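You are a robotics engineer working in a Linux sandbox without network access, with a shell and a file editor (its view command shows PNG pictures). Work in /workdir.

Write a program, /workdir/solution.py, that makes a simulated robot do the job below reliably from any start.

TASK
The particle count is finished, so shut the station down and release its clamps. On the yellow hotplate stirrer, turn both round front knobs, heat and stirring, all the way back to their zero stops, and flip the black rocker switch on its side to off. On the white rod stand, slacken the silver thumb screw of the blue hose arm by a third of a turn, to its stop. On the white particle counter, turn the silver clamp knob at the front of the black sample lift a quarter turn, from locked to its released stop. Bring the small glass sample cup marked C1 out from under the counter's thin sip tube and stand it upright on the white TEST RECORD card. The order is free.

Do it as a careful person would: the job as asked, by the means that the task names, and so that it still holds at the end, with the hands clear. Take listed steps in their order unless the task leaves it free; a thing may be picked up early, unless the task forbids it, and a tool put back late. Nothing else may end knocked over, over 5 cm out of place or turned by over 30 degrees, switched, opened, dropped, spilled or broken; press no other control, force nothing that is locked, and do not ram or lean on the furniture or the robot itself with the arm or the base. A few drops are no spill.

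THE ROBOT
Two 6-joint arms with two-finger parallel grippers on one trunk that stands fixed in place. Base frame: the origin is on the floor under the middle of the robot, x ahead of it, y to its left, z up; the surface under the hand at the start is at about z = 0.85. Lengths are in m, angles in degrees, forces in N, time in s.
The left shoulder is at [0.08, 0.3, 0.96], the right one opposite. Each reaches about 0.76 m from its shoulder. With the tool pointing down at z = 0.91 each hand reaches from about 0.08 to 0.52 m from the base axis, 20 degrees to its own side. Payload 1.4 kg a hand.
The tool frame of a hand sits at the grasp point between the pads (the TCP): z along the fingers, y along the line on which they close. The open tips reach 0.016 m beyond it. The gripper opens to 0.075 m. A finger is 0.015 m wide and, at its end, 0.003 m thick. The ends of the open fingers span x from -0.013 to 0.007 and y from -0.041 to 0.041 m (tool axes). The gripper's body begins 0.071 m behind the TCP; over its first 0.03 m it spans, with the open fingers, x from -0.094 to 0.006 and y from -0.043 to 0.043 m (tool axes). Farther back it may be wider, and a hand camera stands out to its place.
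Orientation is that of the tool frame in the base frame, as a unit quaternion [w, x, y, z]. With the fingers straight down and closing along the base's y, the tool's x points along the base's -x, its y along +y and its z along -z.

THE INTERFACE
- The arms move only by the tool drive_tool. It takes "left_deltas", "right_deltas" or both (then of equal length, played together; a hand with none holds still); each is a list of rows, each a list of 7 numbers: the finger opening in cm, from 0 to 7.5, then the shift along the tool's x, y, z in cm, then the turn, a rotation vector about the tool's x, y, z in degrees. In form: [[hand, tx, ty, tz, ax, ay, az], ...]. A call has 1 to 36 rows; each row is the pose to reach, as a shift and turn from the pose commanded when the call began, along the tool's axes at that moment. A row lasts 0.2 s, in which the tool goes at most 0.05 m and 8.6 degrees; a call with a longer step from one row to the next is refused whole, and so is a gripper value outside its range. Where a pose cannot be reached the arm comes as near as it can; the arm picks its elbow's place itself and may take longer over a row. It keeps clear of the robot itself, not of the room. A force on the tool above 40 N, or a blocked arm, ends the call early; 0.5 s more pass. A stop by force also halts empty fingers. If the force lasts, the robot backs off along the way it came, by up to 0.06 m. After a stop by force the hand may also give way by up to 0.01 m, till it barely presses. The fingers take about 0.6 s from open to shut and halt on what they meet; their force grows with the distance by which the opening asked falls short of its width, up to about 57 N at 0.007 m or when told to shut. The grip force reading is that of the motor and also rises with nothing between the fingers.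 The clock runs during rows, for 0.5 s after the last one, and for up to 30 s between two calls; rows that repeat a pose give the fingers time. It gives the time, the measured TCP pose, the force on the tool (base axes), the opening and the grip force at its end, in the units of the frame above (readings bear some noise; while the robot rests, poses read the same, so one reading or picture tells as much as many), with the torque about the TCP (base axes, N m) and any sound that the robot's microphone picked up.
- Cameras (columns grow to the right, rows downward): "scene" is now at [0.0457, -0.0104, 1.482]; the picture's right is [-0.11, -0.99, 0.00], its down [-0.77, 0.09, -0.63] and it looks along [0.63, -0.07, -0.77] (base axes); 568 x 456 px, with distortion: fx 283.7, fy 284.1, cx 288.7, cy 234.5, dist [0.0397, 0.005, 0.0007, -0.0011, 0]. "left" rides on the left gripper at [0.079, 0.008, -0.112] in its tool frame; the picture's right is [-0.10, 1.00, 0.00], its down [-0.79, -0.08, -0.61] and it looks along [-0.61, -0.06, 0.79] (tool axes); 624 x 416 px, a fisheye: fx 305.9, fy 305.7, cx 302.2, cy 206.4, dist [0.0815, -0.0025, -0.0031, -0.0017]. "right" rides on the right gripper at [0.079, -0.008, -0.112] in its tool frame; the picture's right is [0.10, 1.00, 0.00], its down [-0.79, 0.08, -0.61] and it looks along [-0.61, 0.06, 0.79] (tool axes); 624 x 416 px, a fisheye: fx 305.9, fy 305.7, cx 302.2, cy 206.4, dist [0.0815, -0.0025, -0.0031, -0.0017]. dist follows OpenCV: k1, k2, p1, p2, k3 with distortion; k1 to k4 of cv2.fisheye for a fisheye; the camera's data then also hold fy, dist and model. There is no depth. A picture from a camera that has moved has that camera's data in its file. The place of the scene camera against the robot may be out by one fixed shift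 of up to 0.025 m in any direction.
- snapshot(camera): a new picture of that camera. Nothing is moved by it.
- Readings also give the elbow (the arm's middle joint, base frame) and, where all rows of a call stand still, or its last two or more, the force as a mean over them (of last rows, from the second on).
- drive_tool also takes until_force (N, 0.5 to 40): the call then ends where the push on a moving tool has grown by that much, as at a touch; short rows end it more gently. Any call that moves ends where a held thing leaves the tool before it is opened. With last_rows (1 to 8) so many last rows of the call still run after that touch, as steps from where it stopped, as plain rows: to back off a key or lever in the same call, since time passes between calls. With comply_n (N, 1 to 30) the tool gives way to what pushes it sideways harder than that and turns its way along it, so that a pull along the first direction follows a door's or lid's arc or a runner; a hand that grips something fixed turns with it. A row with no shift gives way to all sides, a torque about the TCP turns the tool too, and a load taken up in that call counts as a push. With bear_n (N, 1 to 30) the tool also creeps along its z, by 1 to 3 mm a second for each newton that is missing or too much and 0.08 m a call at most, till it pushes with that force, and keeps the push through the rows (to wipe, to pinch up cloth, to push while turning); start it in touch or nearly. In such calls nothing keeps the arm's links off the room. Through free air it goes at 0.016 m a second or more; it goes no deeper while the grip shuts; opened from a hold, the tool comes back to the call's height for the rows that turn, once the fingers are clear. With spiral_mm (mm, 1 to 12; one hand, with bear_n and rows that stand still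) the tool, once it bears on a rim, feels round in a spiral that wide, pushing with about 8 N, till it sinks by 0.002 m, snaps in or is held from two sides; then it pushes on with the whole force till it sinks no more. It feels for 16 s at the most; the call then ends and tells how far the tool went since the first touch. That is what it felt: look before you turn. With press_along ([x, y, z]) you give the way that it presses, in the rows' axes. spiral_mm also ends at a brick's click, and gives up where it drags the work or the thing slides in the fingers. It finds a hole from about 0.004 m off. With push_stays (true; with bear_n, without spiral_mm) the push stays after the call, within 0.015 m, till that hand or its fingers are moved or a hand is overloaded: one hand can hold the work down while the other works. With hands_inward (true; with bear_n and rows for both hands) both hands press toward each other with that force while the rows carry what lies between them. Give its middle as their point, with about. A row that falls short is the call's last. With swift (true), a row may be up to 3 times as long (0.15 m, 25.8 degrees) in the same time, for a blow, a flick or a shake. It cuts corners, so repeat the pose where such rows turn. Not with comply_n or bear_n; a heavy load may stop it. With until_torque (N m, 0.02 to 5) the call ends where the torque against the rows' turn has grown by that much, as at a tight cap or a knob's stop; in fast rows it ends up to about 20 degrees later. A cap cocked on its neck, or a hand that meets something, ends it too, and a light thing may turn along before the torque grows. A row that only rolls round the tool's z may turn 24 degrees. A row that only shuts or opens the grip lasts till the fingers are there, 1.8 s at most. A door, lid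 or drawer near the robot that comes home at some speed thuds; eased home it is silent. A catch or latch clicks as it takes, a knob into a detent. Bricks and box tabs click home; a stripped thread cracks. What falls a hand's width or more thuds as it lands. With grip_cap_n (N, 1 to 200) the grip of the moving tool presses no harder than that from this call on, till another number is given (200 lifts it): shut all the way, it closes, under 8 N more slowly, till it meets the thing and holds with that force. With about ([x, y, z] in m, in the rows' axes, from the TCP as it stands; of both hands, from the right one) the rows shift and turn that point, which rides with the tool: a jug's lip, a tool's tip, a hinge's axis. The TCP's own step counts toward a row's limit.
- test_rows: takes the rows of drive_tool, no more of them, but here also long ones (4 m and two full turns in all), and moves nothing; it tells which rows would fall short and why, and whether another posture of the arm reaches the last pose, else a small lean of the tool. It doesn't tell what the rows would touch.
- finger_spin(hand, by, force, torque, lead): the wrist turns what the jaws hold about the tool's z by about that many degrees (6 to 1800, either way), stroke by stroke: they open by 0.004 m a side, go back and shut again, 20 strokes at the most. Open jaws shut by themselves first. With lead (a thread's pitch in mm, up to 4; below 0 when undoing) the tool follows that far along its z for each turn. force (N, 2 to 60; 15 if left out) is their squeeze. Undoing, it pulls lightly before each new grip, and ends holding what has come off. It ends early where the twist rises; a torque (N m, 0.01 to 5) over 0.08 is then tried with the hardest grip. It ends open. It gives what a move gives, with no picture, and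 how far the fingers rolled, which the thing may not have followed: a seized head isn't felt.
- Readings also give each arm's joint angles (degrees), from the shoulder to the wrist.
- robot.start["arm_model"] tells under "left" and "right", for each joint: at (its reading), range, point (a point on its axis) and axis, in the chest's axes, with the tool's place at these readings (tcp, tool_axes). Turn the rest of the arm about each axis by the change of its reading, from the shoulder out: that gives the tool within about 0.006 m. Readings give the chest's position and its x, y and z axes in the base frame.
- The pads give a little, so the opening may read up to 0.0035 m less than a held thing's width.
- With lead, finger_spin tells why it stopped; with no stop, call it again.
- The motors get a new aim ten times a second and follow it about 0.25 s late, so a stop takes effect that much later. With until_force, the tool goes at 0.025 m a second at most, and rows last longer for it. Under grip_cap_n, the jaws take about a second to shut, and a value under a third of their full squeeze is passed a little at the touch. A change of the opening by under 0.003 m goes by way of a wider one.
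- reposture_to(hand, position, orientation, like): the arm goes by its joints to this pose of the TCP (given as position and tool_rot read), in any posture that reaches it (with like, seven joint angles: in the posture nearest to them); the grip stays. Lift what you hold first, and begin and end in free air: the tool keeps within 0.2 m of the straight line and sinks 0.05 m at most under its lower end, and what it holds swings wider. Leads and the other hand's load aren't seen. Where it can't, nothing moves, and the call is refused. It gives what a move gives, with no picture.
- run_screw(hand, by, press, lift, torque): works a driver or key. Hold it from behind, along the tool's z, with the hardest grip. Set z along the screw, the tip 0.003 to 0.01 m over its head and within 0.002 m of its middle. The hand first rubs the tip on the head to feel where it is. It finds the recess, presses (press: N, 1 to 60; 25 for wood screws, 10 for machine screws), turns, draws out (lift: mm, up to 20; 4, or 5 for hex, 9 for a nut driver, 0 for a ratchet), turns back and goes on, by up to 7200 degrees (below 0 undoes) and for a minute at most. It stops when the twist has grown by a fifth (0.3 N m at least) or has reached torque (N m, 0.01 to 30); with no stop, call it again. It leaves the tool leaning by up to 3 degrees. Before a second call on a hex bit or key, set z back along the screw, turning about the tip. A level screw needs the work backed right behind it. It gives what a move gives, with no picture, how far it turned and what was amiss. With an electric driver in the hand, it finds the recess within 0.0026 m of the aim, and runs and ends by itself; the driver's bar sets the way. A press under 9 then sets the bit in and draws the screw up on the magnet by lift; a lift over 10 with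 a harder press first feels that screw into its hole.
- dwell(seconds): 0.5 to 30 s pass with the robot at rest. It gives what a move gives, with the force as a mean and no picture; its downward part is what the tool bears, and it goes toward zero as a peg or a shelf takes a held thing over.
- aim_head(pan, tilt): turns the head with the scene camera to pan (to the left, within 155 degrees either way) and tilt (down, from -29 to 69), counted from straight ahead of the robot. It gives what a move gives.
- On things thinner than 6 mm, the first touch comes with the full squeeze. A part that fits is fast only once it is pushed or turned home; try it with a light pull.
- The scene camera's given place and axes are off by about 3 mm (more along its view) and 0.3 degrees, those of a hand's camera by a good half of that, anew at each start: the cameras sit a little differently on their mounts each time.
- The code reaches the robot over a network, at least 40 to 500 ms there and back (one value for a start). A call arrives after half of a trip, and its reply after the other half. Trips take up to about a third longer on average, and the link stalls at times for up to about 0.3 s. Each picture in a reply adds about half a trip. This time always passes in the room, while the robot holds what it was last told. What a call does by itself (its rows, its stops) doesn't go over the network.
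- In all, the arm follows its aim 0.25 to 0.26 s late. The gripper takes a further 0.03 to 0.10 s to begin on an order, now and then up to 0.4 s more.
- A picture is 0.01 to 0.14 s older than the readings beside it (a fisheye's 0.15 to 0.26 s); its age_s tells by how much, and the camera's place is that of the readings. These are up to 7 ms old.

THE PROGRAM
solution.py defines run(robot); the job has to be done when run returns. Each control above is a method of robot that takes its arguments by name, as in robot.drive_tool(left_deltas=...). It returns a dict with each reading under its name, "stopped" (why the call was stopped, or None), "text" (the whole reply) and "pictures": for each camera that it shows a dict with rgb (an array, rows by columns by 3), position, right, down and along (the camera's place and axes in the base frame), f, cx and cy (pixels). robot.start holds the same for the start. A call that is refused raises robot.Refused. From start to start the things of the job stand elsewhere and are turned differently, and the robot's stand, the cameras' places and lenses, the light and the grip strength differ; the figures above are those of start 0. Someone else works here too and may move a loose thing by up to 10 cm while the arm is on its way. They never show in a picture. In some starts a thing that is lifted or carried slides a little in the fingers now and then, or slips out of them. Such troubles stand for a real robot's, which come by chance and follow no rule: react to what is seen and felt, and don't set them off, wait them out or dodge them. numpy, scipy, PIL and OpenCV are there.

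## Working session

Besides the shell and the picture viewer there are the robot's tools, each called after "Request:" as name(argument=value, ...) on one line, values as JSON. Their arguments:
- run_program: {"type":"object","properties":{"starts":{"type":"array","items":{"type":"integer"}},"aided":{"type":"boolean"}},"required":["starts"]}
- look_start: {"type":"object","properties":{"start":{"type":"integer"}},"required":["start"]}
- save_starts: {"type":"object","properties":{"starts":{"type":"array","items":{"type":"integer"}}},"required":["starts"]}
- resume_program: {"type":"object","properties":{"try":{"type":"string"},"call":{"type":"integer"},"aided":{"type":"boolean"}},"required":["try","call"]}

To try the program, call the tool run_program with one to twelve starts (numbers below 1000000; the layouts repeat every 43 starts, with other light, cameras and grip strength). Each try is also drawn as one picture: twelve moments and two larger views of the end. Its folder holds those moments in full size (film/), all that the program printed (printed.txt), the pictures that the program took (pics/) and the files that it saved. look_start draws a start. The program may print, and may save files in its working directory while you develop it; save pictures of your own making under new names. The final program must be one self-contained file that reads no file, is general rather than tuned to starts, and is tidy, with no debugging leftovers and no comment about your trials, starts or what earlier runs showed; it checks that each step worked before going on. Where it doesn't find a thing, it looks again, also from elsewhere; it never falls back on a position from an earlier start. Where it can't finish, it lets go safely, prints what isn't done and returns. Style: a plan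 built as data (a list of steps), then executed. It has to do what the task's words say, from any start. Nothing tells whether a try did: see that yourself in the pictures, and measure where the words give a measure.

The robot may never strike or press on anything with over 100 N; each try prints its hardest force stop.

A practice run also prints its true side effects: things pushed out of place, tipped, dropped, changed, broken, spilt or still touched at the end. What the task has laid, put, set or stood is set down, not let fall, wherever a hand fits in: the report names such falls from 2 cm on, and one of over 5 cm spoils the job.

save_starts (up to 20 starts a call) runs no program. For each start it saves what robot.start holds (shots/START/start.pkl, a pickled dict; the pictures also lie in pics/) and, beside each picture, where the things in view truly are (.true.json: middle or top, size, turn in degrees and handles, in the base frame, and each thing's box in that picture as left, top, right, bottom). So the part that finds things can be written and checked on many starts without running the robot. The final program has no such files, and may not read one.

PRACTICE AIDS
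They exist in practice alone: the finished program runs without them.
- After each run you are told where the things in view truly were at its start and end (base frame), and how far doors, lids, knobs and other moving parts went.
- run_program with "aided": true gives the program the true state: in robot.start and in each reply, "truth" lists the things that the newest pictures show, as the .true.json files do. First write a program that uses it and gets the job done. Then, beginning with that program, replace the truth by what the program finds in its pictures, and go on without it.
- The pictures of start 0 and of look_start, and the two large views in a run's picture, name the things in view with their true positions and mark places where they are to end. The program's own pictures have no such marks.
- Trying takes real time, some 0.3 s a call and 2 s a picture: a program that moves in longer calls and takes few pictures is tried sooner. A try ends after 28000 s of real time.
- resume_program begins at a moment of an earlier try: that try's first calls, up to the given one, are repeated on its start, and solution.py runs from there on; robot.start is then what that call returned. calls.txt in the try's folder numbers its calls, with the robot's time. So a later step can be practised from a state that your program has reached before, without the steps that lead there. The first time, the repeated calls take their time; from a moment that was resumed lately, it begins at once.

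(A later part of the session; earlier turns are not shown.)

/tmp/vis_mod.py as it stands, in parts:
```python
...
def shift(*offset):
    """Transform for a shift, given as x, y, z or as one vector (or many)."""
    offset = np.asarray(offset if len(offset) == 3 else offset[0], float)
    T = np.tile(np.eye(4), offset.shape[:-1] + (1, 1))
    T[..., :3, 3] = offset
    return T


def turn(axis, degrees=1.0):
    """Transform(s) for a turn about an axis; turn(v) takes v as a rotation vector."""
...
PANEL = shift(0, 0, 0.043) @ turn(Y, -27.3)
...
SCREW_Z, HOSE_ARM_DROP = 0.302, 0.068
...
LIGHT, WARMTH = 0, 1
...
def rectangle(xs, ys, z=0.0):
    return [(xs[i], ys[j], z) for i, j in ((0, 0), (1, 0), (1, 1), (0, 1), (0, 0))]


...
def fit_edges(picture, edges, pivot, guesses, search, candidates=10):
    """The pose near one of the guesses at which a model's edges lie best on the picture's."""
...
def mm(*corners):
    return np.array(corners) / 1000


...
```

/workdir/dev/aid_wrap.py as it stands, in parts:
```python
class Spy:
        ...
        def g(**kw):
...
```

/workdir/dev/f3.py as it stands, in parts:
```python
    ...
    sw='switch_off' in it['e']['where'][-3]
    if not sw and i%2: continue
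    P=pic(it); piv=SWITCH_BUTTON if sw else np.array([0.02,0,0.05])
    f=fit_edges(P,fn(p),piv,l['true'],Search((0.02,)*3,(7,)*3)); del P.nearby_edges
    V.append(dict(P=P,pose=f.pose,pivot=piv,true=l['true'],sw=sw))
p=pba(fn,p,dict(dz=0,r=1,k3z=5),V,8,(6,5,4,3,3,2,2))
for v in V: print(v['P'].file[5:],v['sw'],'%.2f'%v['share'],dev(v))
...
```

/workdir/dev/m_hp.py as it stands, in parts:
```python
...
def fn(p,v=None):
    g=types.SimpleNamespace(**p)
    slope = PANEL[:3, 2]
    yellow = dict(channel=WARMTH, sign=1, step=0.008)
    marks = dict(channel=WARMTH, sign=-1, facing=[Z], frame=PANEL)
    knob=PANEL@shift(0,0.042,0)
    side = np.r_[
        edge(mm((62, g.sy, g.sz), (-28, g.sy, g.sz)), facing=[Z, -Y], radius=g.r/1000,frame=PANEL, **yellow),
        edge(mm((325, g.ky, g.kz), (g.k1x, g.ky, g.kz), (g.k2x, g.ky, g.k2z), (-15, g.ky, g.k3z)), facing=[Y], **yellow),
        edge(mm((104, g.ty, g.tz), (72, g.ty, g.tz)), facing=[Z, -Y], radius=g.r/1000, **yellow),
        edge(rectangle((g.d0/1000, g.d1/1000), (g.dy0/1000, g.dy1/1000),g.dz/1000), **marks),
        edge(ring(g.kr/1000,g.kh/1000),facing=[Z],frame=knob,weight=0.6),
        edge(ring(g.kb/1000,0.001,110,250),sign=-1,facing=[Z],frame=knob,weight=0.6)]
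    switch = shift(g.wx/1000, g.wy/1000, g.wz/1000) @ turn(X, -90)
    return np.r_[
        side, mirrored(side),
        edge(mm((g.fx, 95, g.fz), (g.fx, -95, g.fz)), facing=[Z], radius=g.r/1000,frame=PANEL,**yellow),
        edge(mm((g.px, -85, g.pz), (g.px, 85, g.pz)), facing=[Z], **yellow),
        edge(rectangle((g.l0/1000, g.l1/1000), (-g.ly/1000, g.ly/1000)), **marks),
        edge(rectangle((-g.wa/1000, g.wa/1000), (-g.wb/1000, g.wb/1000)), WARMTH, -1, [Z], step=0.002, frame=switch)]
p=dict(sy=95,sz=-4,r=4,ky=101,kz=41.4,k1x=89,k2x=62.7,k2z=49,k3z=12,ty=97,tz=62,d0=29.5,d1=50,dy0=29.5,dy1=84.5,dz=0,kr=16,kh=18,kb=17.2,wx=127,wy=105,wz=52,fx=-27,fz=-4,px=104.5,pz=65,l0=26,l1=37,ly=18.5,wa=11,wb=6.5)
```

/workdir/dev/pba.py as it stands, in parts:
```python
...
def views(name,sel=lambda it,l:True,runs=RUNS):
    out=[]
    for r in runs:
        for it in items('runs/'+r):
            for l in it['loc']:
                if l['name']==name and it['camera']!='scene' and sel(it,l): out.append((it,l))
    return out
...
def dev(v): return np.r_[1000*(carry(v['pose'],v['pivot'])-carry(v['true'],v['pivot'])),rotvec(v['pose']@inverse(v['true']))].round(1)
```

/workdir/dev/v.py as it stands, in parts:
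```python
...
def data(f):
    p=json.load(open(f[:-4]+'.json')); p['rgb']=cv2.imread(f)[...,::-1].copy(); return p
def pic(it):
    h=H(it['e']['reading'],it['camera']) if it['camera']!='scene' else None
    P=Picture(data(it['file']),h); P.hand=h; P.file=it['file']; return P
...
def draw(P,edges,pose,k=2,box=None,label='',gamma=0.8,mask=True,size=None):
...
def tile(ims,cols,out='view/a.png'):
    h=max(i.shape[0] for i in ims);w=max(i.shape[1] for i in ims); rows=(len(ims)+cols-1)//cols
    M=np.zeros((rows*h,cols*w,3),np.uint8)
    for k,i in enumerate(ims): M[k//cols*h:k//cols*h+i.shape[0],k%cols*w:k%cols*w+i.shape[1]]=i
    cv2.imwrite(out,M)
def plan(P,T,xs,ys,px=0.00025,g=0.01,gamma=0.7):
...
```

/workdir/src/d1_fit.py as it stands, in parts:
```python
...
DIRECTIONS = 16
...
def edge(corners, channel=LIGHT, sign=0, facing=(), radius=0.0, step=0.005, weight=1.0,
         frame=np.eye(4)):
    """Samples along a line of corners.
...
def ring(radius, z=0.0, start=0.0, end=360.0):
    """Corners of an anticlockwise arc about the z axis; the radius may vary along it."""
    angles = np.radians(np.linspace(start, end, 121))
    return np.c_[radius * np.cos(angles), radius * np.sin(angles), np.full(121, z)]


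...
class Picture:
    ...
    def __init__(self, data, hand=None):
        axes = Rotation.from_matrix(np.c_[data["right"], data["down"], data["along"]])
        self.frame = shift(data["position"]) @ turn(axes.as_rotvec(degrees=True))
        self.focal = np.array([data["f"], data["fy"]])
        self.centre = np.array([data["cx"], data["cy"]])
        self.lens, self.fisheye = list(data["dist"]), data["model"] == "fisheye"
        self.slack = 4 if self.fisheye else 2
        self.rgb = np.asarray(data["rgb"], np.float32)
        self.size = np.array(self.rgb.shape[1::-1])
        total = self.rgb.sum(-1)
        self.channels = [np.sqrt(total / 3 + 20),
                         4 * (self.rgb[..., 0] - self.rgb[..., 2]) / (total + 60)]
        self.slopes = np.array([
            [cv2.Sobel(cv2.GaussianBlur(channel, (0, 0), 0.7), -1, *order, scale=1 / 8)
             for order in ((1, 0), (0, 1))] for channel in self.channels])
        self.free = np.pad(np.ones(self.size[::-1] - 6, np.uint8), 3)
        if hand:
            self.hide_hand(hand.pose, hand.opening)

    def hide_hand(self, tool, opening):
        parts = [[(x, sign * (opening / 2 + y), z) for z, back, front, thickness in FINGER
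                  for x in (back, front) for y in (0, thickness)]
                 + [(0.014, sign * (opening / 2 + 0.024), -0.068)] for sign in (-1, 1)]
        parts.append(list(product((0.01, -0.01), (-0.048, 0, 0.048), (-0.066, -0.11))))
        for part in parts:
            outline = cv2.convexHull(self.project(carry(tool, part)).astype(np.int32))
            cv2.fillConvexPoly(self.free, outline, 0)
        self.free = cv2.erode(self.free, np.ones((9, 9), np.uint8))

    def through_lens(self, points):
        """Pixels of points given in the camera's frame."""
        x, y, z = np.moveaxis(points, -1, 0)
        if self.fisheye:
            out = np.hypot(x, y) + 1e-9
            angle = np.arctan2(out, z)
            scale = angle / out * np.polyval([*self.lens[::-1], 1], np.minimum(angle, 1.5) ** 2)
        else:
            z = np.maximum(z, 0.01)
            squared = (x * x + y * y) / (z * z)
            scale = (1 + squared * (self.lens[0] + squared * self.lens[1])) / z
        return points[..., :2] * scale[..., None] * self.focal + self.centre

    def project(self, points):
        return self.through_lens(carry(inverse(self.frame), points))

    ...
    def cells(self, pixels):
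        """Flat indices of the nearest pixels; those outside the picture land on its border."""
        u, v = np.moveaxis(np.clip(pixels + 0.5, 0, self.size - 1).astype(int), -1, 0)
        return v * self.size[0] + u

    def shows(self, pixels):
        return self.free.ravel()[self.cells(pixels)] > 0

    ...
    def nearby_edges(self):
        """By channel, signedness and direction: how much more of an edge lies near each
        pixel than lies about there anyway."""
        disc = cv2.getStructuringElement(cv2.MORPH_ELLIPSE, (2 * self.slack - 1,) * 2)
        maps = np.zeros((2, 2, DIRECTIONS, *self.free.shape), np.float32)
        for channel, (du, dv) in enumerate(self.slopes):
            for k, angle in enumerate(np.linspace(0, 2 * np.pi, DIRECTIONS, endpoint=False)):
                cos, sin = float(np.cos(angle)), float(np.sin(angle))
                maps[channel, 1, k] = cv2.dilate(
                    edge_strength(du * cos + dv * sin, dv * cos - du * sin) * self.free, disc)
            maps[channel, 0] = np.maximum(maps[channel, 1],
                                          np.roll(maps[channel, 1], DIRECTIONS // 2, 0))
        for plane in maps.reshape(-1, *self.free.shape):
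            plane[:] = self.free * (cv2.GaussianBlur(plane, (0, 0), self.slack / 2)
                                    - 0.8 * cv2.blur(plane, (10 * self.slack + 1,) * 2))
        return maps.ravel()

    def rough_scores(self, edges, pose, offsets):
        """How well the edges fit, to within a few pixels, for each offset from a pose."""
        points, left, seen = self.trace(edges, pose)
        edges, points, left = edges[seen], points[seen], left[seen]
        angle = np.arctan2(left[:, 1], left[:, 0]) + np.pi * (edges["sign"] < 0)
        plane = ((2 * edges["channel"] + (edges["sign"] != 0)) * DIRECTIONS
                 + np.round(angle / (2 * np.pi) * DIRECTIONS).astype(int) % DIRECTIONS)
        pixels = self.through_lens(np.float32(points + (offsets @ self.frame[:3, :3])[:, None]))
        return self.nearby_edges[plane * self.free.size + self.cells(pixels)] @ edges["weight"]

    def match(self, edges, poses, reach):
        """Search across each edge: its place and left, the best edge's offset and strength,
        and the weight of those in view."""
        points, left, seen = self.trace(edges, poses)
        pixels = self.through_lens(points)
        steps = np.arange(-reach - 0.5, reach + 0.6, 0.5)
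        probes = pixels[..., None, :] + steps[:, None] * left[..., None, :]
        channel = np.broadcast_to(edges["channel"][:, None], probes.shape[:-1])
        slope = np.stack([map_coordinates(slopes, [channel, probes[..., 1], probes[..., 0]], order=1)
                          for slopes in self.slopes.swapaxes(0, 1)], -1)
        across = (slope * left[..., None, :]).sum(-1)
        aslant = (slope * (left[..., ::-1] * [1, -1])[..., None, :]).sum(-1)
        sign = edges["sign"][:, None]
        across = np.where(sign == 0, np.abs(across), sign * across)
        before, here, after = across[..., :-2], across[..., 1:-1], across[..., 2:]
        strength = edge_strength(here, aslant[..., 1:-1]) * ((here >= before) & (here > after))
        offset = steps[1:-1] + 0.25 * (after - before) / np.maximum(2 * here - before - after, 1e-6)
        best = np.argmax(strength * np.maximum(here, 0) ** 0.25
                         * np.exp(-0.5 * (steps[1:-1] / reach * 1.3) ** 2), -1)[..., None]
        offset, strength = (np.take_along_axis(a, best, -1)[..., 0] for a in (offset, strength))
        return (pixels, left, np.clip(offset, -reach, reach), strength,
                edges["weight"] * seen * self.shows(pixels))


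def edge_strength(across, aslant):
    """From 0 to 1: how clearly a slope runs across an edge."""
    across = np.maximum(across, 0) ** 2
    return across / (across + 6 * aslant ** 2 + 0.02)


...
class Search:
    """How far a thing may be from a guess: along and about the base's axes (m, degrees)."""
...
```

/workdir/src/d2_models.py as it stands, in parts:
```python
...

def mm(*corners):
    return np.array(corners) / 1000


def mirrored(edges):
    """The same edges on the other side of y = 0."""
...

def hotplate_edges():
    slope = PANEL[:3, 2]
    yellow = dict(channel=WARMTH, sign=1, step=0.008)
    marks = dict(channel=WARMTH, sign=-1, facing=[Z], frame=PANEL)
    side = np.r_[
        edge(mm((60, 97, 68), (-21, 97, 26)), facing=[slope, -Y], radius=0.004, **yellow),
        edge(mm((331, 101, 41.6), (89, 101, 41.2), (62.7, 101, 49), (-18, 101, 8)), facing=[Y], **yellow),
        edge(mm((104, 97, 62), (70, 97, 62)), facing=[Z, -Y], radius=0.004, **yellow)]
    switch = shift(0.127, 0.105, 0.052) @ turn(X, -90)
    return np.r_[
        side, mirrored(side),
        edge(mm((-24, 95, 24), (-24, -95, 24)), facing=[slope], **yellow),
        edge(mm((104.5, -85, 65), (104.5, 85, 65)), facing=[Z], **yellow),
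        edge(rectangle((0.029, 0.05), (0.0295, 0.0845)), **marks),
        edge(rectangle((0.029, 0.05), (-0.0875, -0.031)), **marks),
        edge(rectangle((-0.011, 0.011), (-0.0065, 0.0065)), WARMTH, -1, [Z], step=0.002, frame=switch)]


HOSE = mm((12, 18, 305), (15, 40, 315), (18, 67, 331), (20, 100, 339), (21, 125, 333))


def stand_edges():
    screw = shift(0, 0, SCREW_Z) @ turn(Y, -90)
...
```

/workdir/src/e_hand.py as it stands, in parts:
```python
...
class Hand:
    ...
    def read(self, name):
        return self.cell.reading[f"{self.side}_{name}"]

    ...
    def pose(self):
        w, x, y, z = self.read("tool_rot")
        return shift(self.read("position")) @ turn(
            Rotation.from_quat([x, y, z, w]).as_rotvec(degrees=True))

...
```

View /workdir/view/a.png

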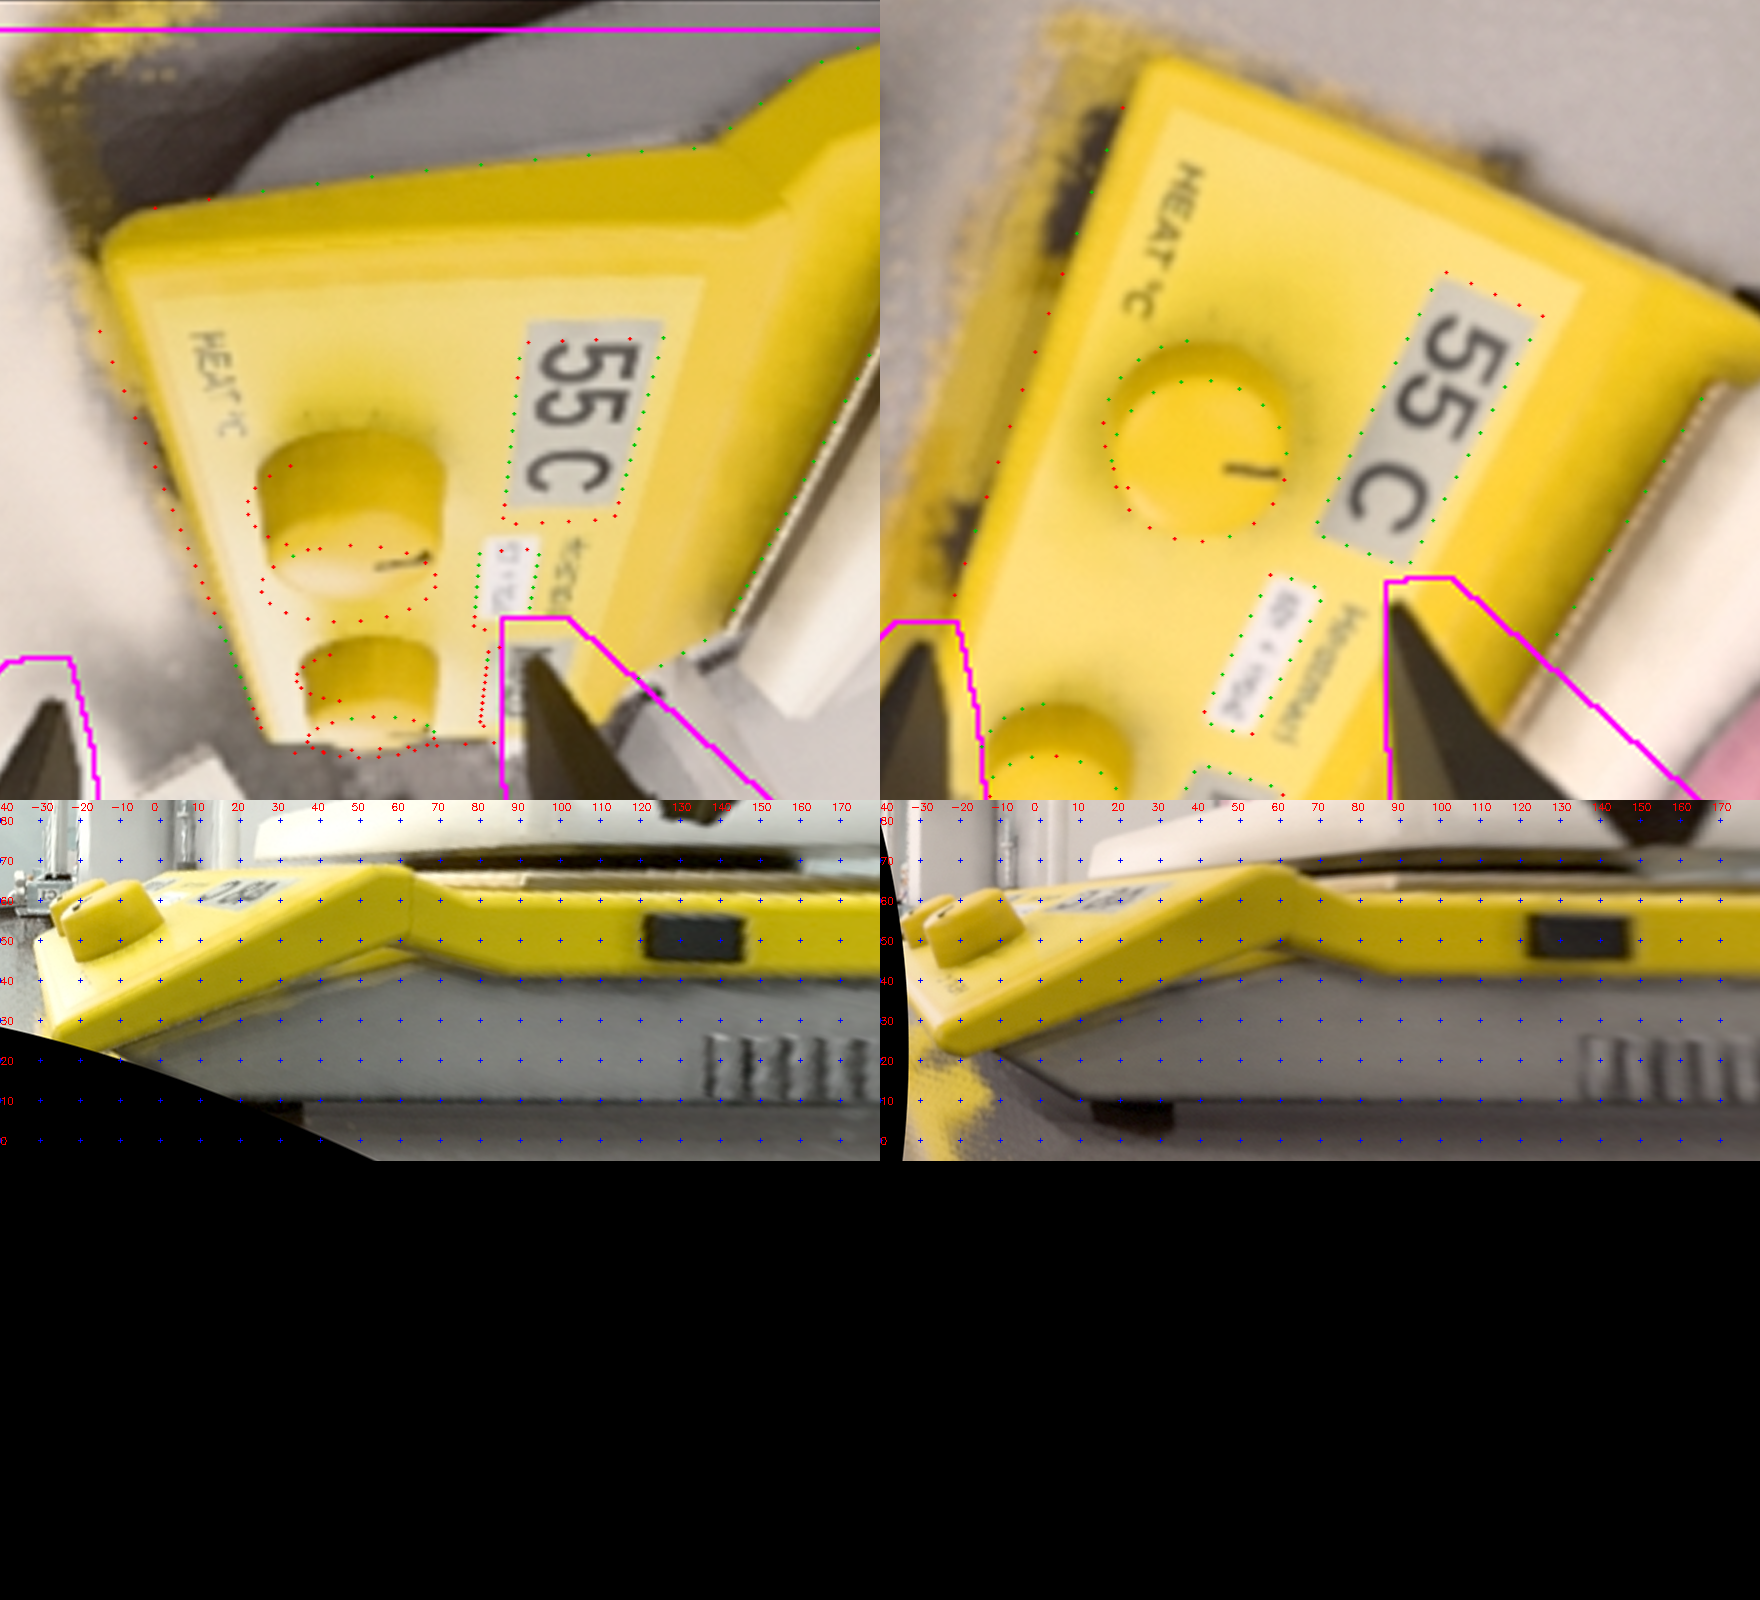

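```bash
cd /workdir && python - <<'E'
p='src/d1_fit.py'; s=open(p).read()
old=s[s.index("        maps = np.zeros((2, 2, DIRECTIONS"):s.index("    def rough_scores")]
new='''        maps = np.zeros((2, 2, DIRECTIONS, *self.free.shape), np.int8)
        for channel, (du, dv) in enumerate(self.slopes):
            for k in range(DIRECTIONS // 2):
                cos, sin = np.float32([f(2 * np.pi * k / DIRECTIONS) for f in (np.cos, np.sin)])
                across, aslant = du * cos + dv * sin, dv * cos - du * sin
                up, down = (cv2.dilate(edge_strength(sign * across, aslant) * self.free, disc)
                            for sign in (1, -1))
                maps[channel, 0, k::DIRECTIONS // 2] = above_chance(np.maximum(up, down))
                maps[channel, 1, k::DIRECTIONS // 2] = above_chance(up), above_chance(down)
        return maps.ravel()

'''
s=s.replace(old,new)
s=s.replace('''        disc = cv2.getStr''','''        def above_chance(near):
            return 100 * self.free * (cv2.GaussianBlur(near, (0, 0), self.slack / 2)
                                      - 0.8 * cv2.blur(near, (10 * self.slack + 1,) * 2))

        disc = cv2.getStr''')
old=s[s.index("        pixels = self.through_lens(np.float32(points"):s.index("    def match")]
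new='''        points, offsets = np.float32(points), np.float32(offsets @ self.frame[:3, :3])
        return np.concatenate([
            self.nearby_edges[plane * self.free.size + self.cells(self.through_lens(points + some[:, None]))]
            @ edges["weight"] for some in np.array_split(offsets, len(offsets) // 200 + 1)])

'''
s=s.replace(old,new)
old=s[s.index("        x, y, z = np.moveaxis(points"):s.index("    def project")]
new='''        x, y, z = np.moveaxis(points, -1, 0)
        out = np.sqrt(x * x + y * y) + 1e-9
        ideal = np.arctan2(out, z) if self.fisheye else out / np.maximum(z, 0.01)
        squared, bend = np.minimum(ideal, 1.6) ** 2, 0
        for k in self.lens[::-1]:
            bend = (bend + k) * squared
        scale = ideal * (1 + bend) / out
        return np.stack([x * scale * self.focal[0] + self.centre[0],
                         y * scale * self.focal[1] + self.centre[1]], -1)

'''
s=s.replace(old,new)
s=s.replace('''        self.focal = np.array([data["f"], data["fy"]])
        self.centre = np.array([data["cx"], data["cy"]])
        self.lens, self.fisheye = list(data["dist"]), data["model"] == "fisheye"
''','''        self.focal = float(data["f"]), float(data["fy"])
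        self.centre = float(data["cx"]), float(data["cy"])
        self.fisheye = data["model"] == "fisheye"
        self.lens = [float(k) for k in data["dist"][:4 if self.fisheye else 2]]
''')
old=s[s.index("        u, v = np.moveaxis(np.clip"):s.index("    def shows")]
new='''        u, v = (np.clip(pixels[..., k] + 0.5, 0, int(self.size[k]) - 1).astype(np.int32) for k in (0, 1))
        return v * self.size[0] + u

'''
s=s.replace(old,new)
s=s.replace('''[(0.014, sign * (opening / 2 + 0.024), -0.068)]''','''[(0.016, sign * (opening / 2 + 0.025), -0.068)]''')
open(p,'w').write(s)
p='dev/f3.py'; s=open(p).read()
s=s.replace('''(g.k2x, g.ky, g.k2z), (-15, g.ky, g.k3z)), facing=[Y], **yellow),''','''(g.k2x, g.ky, g.k2z)), facing=[Y], **yellow),
        edge(mm((20, g.ky, g.k4z), (-15, g.ky, g.k3z)), facing=[Y], **yellow),
        edge(mm((110, g.py, g.pz), (300, g.py, g.pz)), facing=[Z,Y], **yellow),''')
s=s.replace("k3z=12","k3z=23,k4z=35,py=88").replace("Search((0.02,)*3","Search((0.04,)*3").replace("dict(dz=0,r=1,k3z=5)","dict(dz=0,r=1,dy1=0.2,py=5)").replace("ring(g.kb/1000,0.001,110,250),sign=-1,facing=[Z]","ring(g.kb/1000,0.001),facing=[Z]")
s=s.replace("if not sw and i%2: continue","if not sw and i%3==2: continue").replace("d0=29.5,d1=50,dy0=29.5","d0=29,d1=50,dy0=29.8").replace("kr=16,kh=18","kr=15.3,kh=17")
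open(p,'w').write(s)
E
sed -n '1,/^p=dict/p' dev/f3.py > dev/m_hp.py; time python dev/f3.py
```

```text
57
0 share 0.402
1 share 0.468
2 share 0.485
3 share 0.489
4 share 0.489
5 share 0.489
6 share 0.488
7 share 0.488
sy=97.0(0.6), sz=-2.8(0.7), r=4.4(0.7), ky=100.5(0.5), kz=41.0(0.3), k1x=88.0(1.6), k2x=62.4(1.9), k2z=47.7(0.7), k3z=22.3(0.5), k4z=35.4(0.4), py=90.5(0.7), ty=97.0(0.9), tz=59.2(1.1), d0=28.4(0.1), d1=49.2(0.2), dy0=29.9(0.1), dy1=84.9(0.2), kr=15.2(0.1), kh=16.5(0.2), kb=17.5(0.1), wx=126.6(1.2), wy=105.2(0.6), wz=51.4(0.3), fx=-29.0(0.7), fz=-5.7(0.4), px=102.9(1.0), pz=64.0(0.5), l0=24.5(0.2), l1=36.2(0.2), ly=19.2(0.1), wa=10.7(0.4), wb=5.1(0.1)
008_start0/pics/010_left.png False 0.55 [-6.5  0.4 -5.3 -2.   2.4  2.2]
008_start0/pics/014_left.png False 0.50 [-4.8  5.3 -7.6 -1.5  2.5  2.3]
008_start0/pics/048_left.png False 0.56 [-6.9 -0.3 -5.2 -2.   2.5  2.1]
008_start0/pics/052_left.png False 0.56 [-6.6  0.1 -5.4 -2.   2.4  2.1]
008_start0/pics/060_left.png False 0.53 [ -3.6   9.3 -10.3  -2.    1.8   1.9]
008_start0/pics/088_left.png False 0.55 [-6.6  2.2 -5.8 -2.1  2.5  2.4]
008_start0/pics/092_left.png True 0.47 [-1.9 -1.3 -1.2 -3.7  3.2 -0.3]
008_start0/pics/097_left.png True 0.63 [-1.7  0.3 -0.4 -1.6  3.2 -0.3]
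008_start0/pics/106_left.png True 0.36 [-0.2 -0.7 -0.6 -3.8  3.  -0. ]
009_start1/pics/010_right.png False 0.57 [-1.7 10.5 -7.9  1.2  2.7 -0.6]
009_start1/pics/014_right.png False 0.53 [  2.8  10.1 -10.9   1.8   1.9   0.3]
009_start1/pics/042_right.png False 0.56 [-2.3  8.4 -7.6  1.3  2.7 -0.9]
009_start1/pics/046_right.png False 0.56 [ 3.5 10.6 -9.8  1.8  1.9 -0.5]
009_start1/pics/073_right.png False 0.57 [-2.6  7.9 -8.   1.2  2.7 -0.9]
009_start1/pics/077_right.png True 0.41 [  7.4  -1.6 -14.    0.6   2.4  -0.8]
009_start1/pics/084_right.png True 0.42 [ 11.2   2.1 -11.5   0.7   2.2   0.7]
009_start10/pics/011_left.png False 0.57 [  9.7 -11.2  21.7  -1.2  -5.7   1.7]
009_start10/pics/014_left.png False 0.46 [ 7.5 -1.3 22.7 -0.8 -5.5  1.3]
009_start10/pics/046_left.png False 0.56 [  8.9 -12.   21.3  -1.3  -5.7   1.5]
009_start10/pics/050_left.png False 0.57 [  8.8 -10.5  21.3  -1.3  -5.8   1.7]
009_start10/pics/061_left.png False 0.47 [ 4.1 -8.3 17.5 -1.4 -6.   1. ]
009_start10/pics/092_left.png False 0.56 [10.6 -8.8 22.2 -1.4 -5.7  1.9]
009_start10/pics/095_left.png True 0.03 [ 0.7  4.3 18.7 -0.2  2.7 -0.5]
009_start10/pics/101_left.png True 0.03 [-2.2 -0.4  7.8 -0.3  2.3  0.2]
009_start10/pics/112_left.png True 0.28 [-1.7  1.3 28.6  0.5 -5.6  0.4]
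009_start29/pics/012_left.png False 0.52 [ 4.  -4.2 -1.2 -0.1 -0.3 -1.7]
009_start29/pics/016_left.png False 0.51 [ 1.2 -0.9  0.6  0.9 -0.1 -0.8]
009_start29/pics/043_left.png False 0.52 [ 3.9 -4.2 -1.2 -0.1 -0.2 -1.8]
009_start29/pics/047_left.png False 0.51 [ 3.9 -4.1 -1.2 -0.2 -0.2 -2. ]
009_start29/pics/054_left.png False 0.48 [ 4.2 -3.1 -3.1 -0.2 -0.7 -1.8]
009_start29/pics/084_left.png False 0.50 [ 4.  -3.7 -1.3 -0.  -0.2 -1.7]
009_start29/pics/088_left.png True 0.40 [ 2.7 -3.4  6.3  1.3 -2.  -1.7]
009_start29/pics/091_left.png True 0.60 [ 1.6 -3.   5.7  1.2 -2.  -1.1]
009_start29/pics/100_left.png True 0.34 [ 2.3 -1.6  7.5  1.2 -2.1 -1.3]
009_start34/pics/011_left.png False 0.53 [ 1.9 -3.8  7.3  2.4 -0.8 -2.4]
009_start34/pics/015_left.png False 0.46 [ 2.3 -7.2  7.3  0.8 -3.6 -4.2]
009_start34/pics/049_left.png False 0.53 [ 3.2  0.2  7.7  2.5 -0.7 -2. ]
009_start34/pics/053_left.png False 0.53 [ 2.8 -0.8  6.6  2.6 -0.6 -2.2]
009_start34/pics/062_right.png False 0.35 [ 7.4 -5.7  7.6  3.5 -1.4 -2.4]
009_start34/pics/087_right.png False 0.52 [ 1.7 -1.7  3.9  3.4 -0.6 -2.5]
009_start34/pics/092_left.png True 0.36 [ 4.9 -0.2  4.3  3.5 -2.7 -1. ]
009_start34/pics/096_left.png True 0.31 [ 0.2  1.   3.1  1.7 -2.9 -0. ]
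009_start34/pics/103_left.png True 0.32 [ 3.9  1.9  5.2  3.4 -2.7 -1.6]
real	1m33.292s
user	1m18.230s
sys	0m13.014s
```

```bash
cd /workdir && python - <<'E'
p='src/d2_models.py'; s=open(p).read()
old=s[s.index("def hotplate_edges"):s.index("HOSE = ")]
new='''def hotplate_edges():
    yellow = dict(channel=WARMTH, sign=1, step=0.008)
    marks = dict(channel=WARMTH, sign=-1, facing=[Z], frame=PANEL)
    knob = dict(facing=[Z], frame=PANEL @ shift(0, 0.042, 0), weight=0.6)
    side = np.r_[
        edge(mm((62, 97, -3), (-28, 97, -3)), facing=[Z, -Y], radius=0.0044, frame=PANEL, **yellow),
        edge(mm((325, 100.5, 41), (88, 100.5, 41), (62.5, 100.5, 47.7)), facing=[Y], **yellow),
        edge(mm((20, 100.5, 35.4), (-15, 100.5, 22.3)), facing=[Y], **yellow),
        edge(mm((110, 90.5, 64), (300, 90.5, 64)), facing=[Z, Y], weight=0.6, **yellow),
        edge(rectangle(*DISPLAY), **marks),
        edge(ring(0.0152, KNOB_TOP), **knob),
        edge(ring(0.0175, 0.001), **knob)]
    switch = shift(0.127, 0.105, 0.0515) @ turn(X, -90)
    return np.r_[
        side, mirrored(side),
        edge(mm((-29, 95, -5.7), (-29, -95, -5.7)), facing=[Z], radius=0.0044, frame=PANEL, **yellow),
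        edge(mm((103, -85, 64), (103, 85, 64)), facing=[Z], **yellow),
        edge(rectangle((0.0245, 0.0362), (-0.0192, 0.0192)), **marks),
        edge(rectangle((-0.0107, 0.0107), (-0.0052, 0.0052)), WARMTH, -1, [Z], step=0.002, frame=switch)]


'''
s=s.replace(old,new).replace("def mm(*corners)","DISPLAY = (0.0284, 0.0492), (0.0299, 0.0849)\nKNOB_TOP = 0.0165\n\n\ndef mm(*corners)")
open(p,'w').write(s)
E
cat > dev/f5.py <<'E'
from pba import *
L=views('stand'); print(len(L))
E=stand_edges(); piv=np.array([-0.015,0,SCREW_Z]); ims=[]
for it,l in L:
    P=pic(it); P.pivot=piv
    f=fit_edges(P,E,piv,l['true'],Search((0.04,)*3,(7,)*3)); v=dict(pose=f.pose,pivot=piv,true=l['true'])
    print(it['file'],l['search'],'%.2f'%f.share,dev(v),'%.3f'%l['true'][2,3])
    ims.append(draw(P,None,f.pose,box=60,size=360,label=it['file'][8:],mask=False))
    if len(ims)==2: big=draw(P,E,f.pose,1.5); pl=plan(P,f.pose@shift(0.018,0,0)@turn(Z,-90)@turn(X,90),(-0.17,0.04),(0.28,0.36))
tile(ims[::2][:15],5); tile([big,pl],2,'view/b.png')
E
python dev/f5.py
```

```text
33
runs/008_start0/pics/113_left.png wide 0.47 [  4.8   0.5 -12.4  -2.1  -1.3  -1.1] 0.850
runs/008_start0/pics/116_left.png medium 0.45 [ -7.1   1.1 -18.5  -1.5   1.2  -0.1] 0.850
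runs/008_start0/pics/122_left.png fine 0.39 [12.3  2.1 -9.  -1.4  0.5 -1.5] 0.850
runs/009_start1/pics/094_right.png wide 0.45 [ 12.1   6.8 -18.6   0.1   0.6   0.3] 0.850
runs/009_start1/pics/097_right.png medium 0.41 [ 17.2   4.2 -17.5   0.6   0.9   0.8] 0.850
runs/009_start1/pics/101_right.png fine 0.40 [ 18.3   5.6 -14.7  -0.8   0.    0.9] 0.850
runs/009_start10/pics/119_left.png wide 0.45 [-19.7  -2.2  34.4  -0.6   0.5  -0.8] 0.850
runs/009_start10/pics/125_right.png medium 0.46 [-6.6 -6.2 12.  -0.9 -0.5 -0.9] 0.850
runs/009_start10/pics/128_right.png fine 0.47 [-6.5 -6.5  9.7 -1.1  0.2 -1.1] 0.850
runs/009_start10/pics/145_right.png wide 0.40 [ 2.7 -0.2 12.3  0.4 -2.5  1.1] 0.776
runs/009_start10/pics/149_right.png medium 0.42 [-5.7 -1.5 11.3  0.5 -1.5 -0.5] 0.776
runs/009_start10/pics/152_right.png fine 0.38 [-3.1 -4.7 12.7  0.4 -0.3 -0.6] 0.776
runs/009_start10/pics/172_right.png wide 0.42 [-2.6  0.8 11.2  0.7  0.3  1.3] 0.776
runs/009_start10/pics/176_right.png medium 0.42 [-5.5  0.3 10.5  0.4  0.6  1.8] 0.776
runs/009_start10/pics/180_right.png fine 0.49 [ 8.1 -6.6  7.9 -0.2 -0.8  1.3] 0.776
runs/009_start29/pics/107_left.png wide 0.43 [ 2.4 -4.3  4.2  1.5 -1.3 -1.2] 0.850
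runs/009_start29/pics/110_left.png medium 0.41 [-16.9   1.6  -0.9   1.2  -0.9  -0.3] 0.850
runs/009_start29/pics/114_left.png fine 0.33 [-0.2  0.8  3.7  1.  -1.5 -1.9] 0.850
runs/009_start29/pics/130_left.png wide 0.40 [-0.4 -2.6  4.3  1.3 -1.8 -0.4] 0.780
runs/009_start29/pics/133_left.png medium 0.34 [ 1.7 -4.   4.7  1.7 -1.2 -1.9] 0.780
runs/009_start29/pics/137_left.png fine 0.38 [-13.3   7.    0.5   1.4  -0.4  -2. ] 0.780
runs/009_start29/pics/154_left.png wide 0.40 [-0.1 -5.1  4.3  0.4 -1.2 -0.6] 0.778
runs/009_start29/pics/157_left.png medium 0.50 [-20.9   3.1  -0.3   1.3  -0.4   2.2] 0.778
runs/009_start29/pics/162_left.png fine 0.42 [-14.5   3.7  -0.7   0.7  -1.4   1.2] 0.778
runs/009_start34/pics/112_right.png wide 0.44 [-0.1 -3.7  1.5  3.4 -1.4 -0.2] 0.850
runs/009_start34/pics/115_right.png medium 0.40 [ 0.  -5.8  4.3  3.6 -1.2 -0.4] 0.850
runs/009_start34/pics/120_right.png fine 0.35 [-0.6 -4.3  2.1  3.2 -2.  -0.9] 0.850
runs/009_start34/pics/138_right.png wide 0.43 [-5.   3.6  3.2  4.  -1.4 -0.9] 0.780
runs/009_start34/pics/141_right.png medium 0.40 [-3.2 -4.   2.5  4.  -1.3 -1.9] 0.780
runs/009_start34/pics/145_right.png fine 0.36 [-5.1 -2.4 -1.1  4.  -1.1 -1.7] 0.780
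runs/009_start34/pics/162_right.png wide 0.42 [-0.6 -2.1  2.8  3.4 -1.4 -0.5] 0.780
runs/009_start34/pics/165_right.png medium 0.48 [-24.3   4.3  -3.1   3.9  -0.9   0.4] 0.780
runs/009_start34/pics/168_right.png fine 0.43 [-4.1 -3.3 -1.1  2.7 -3.   0.6] 0.780
```

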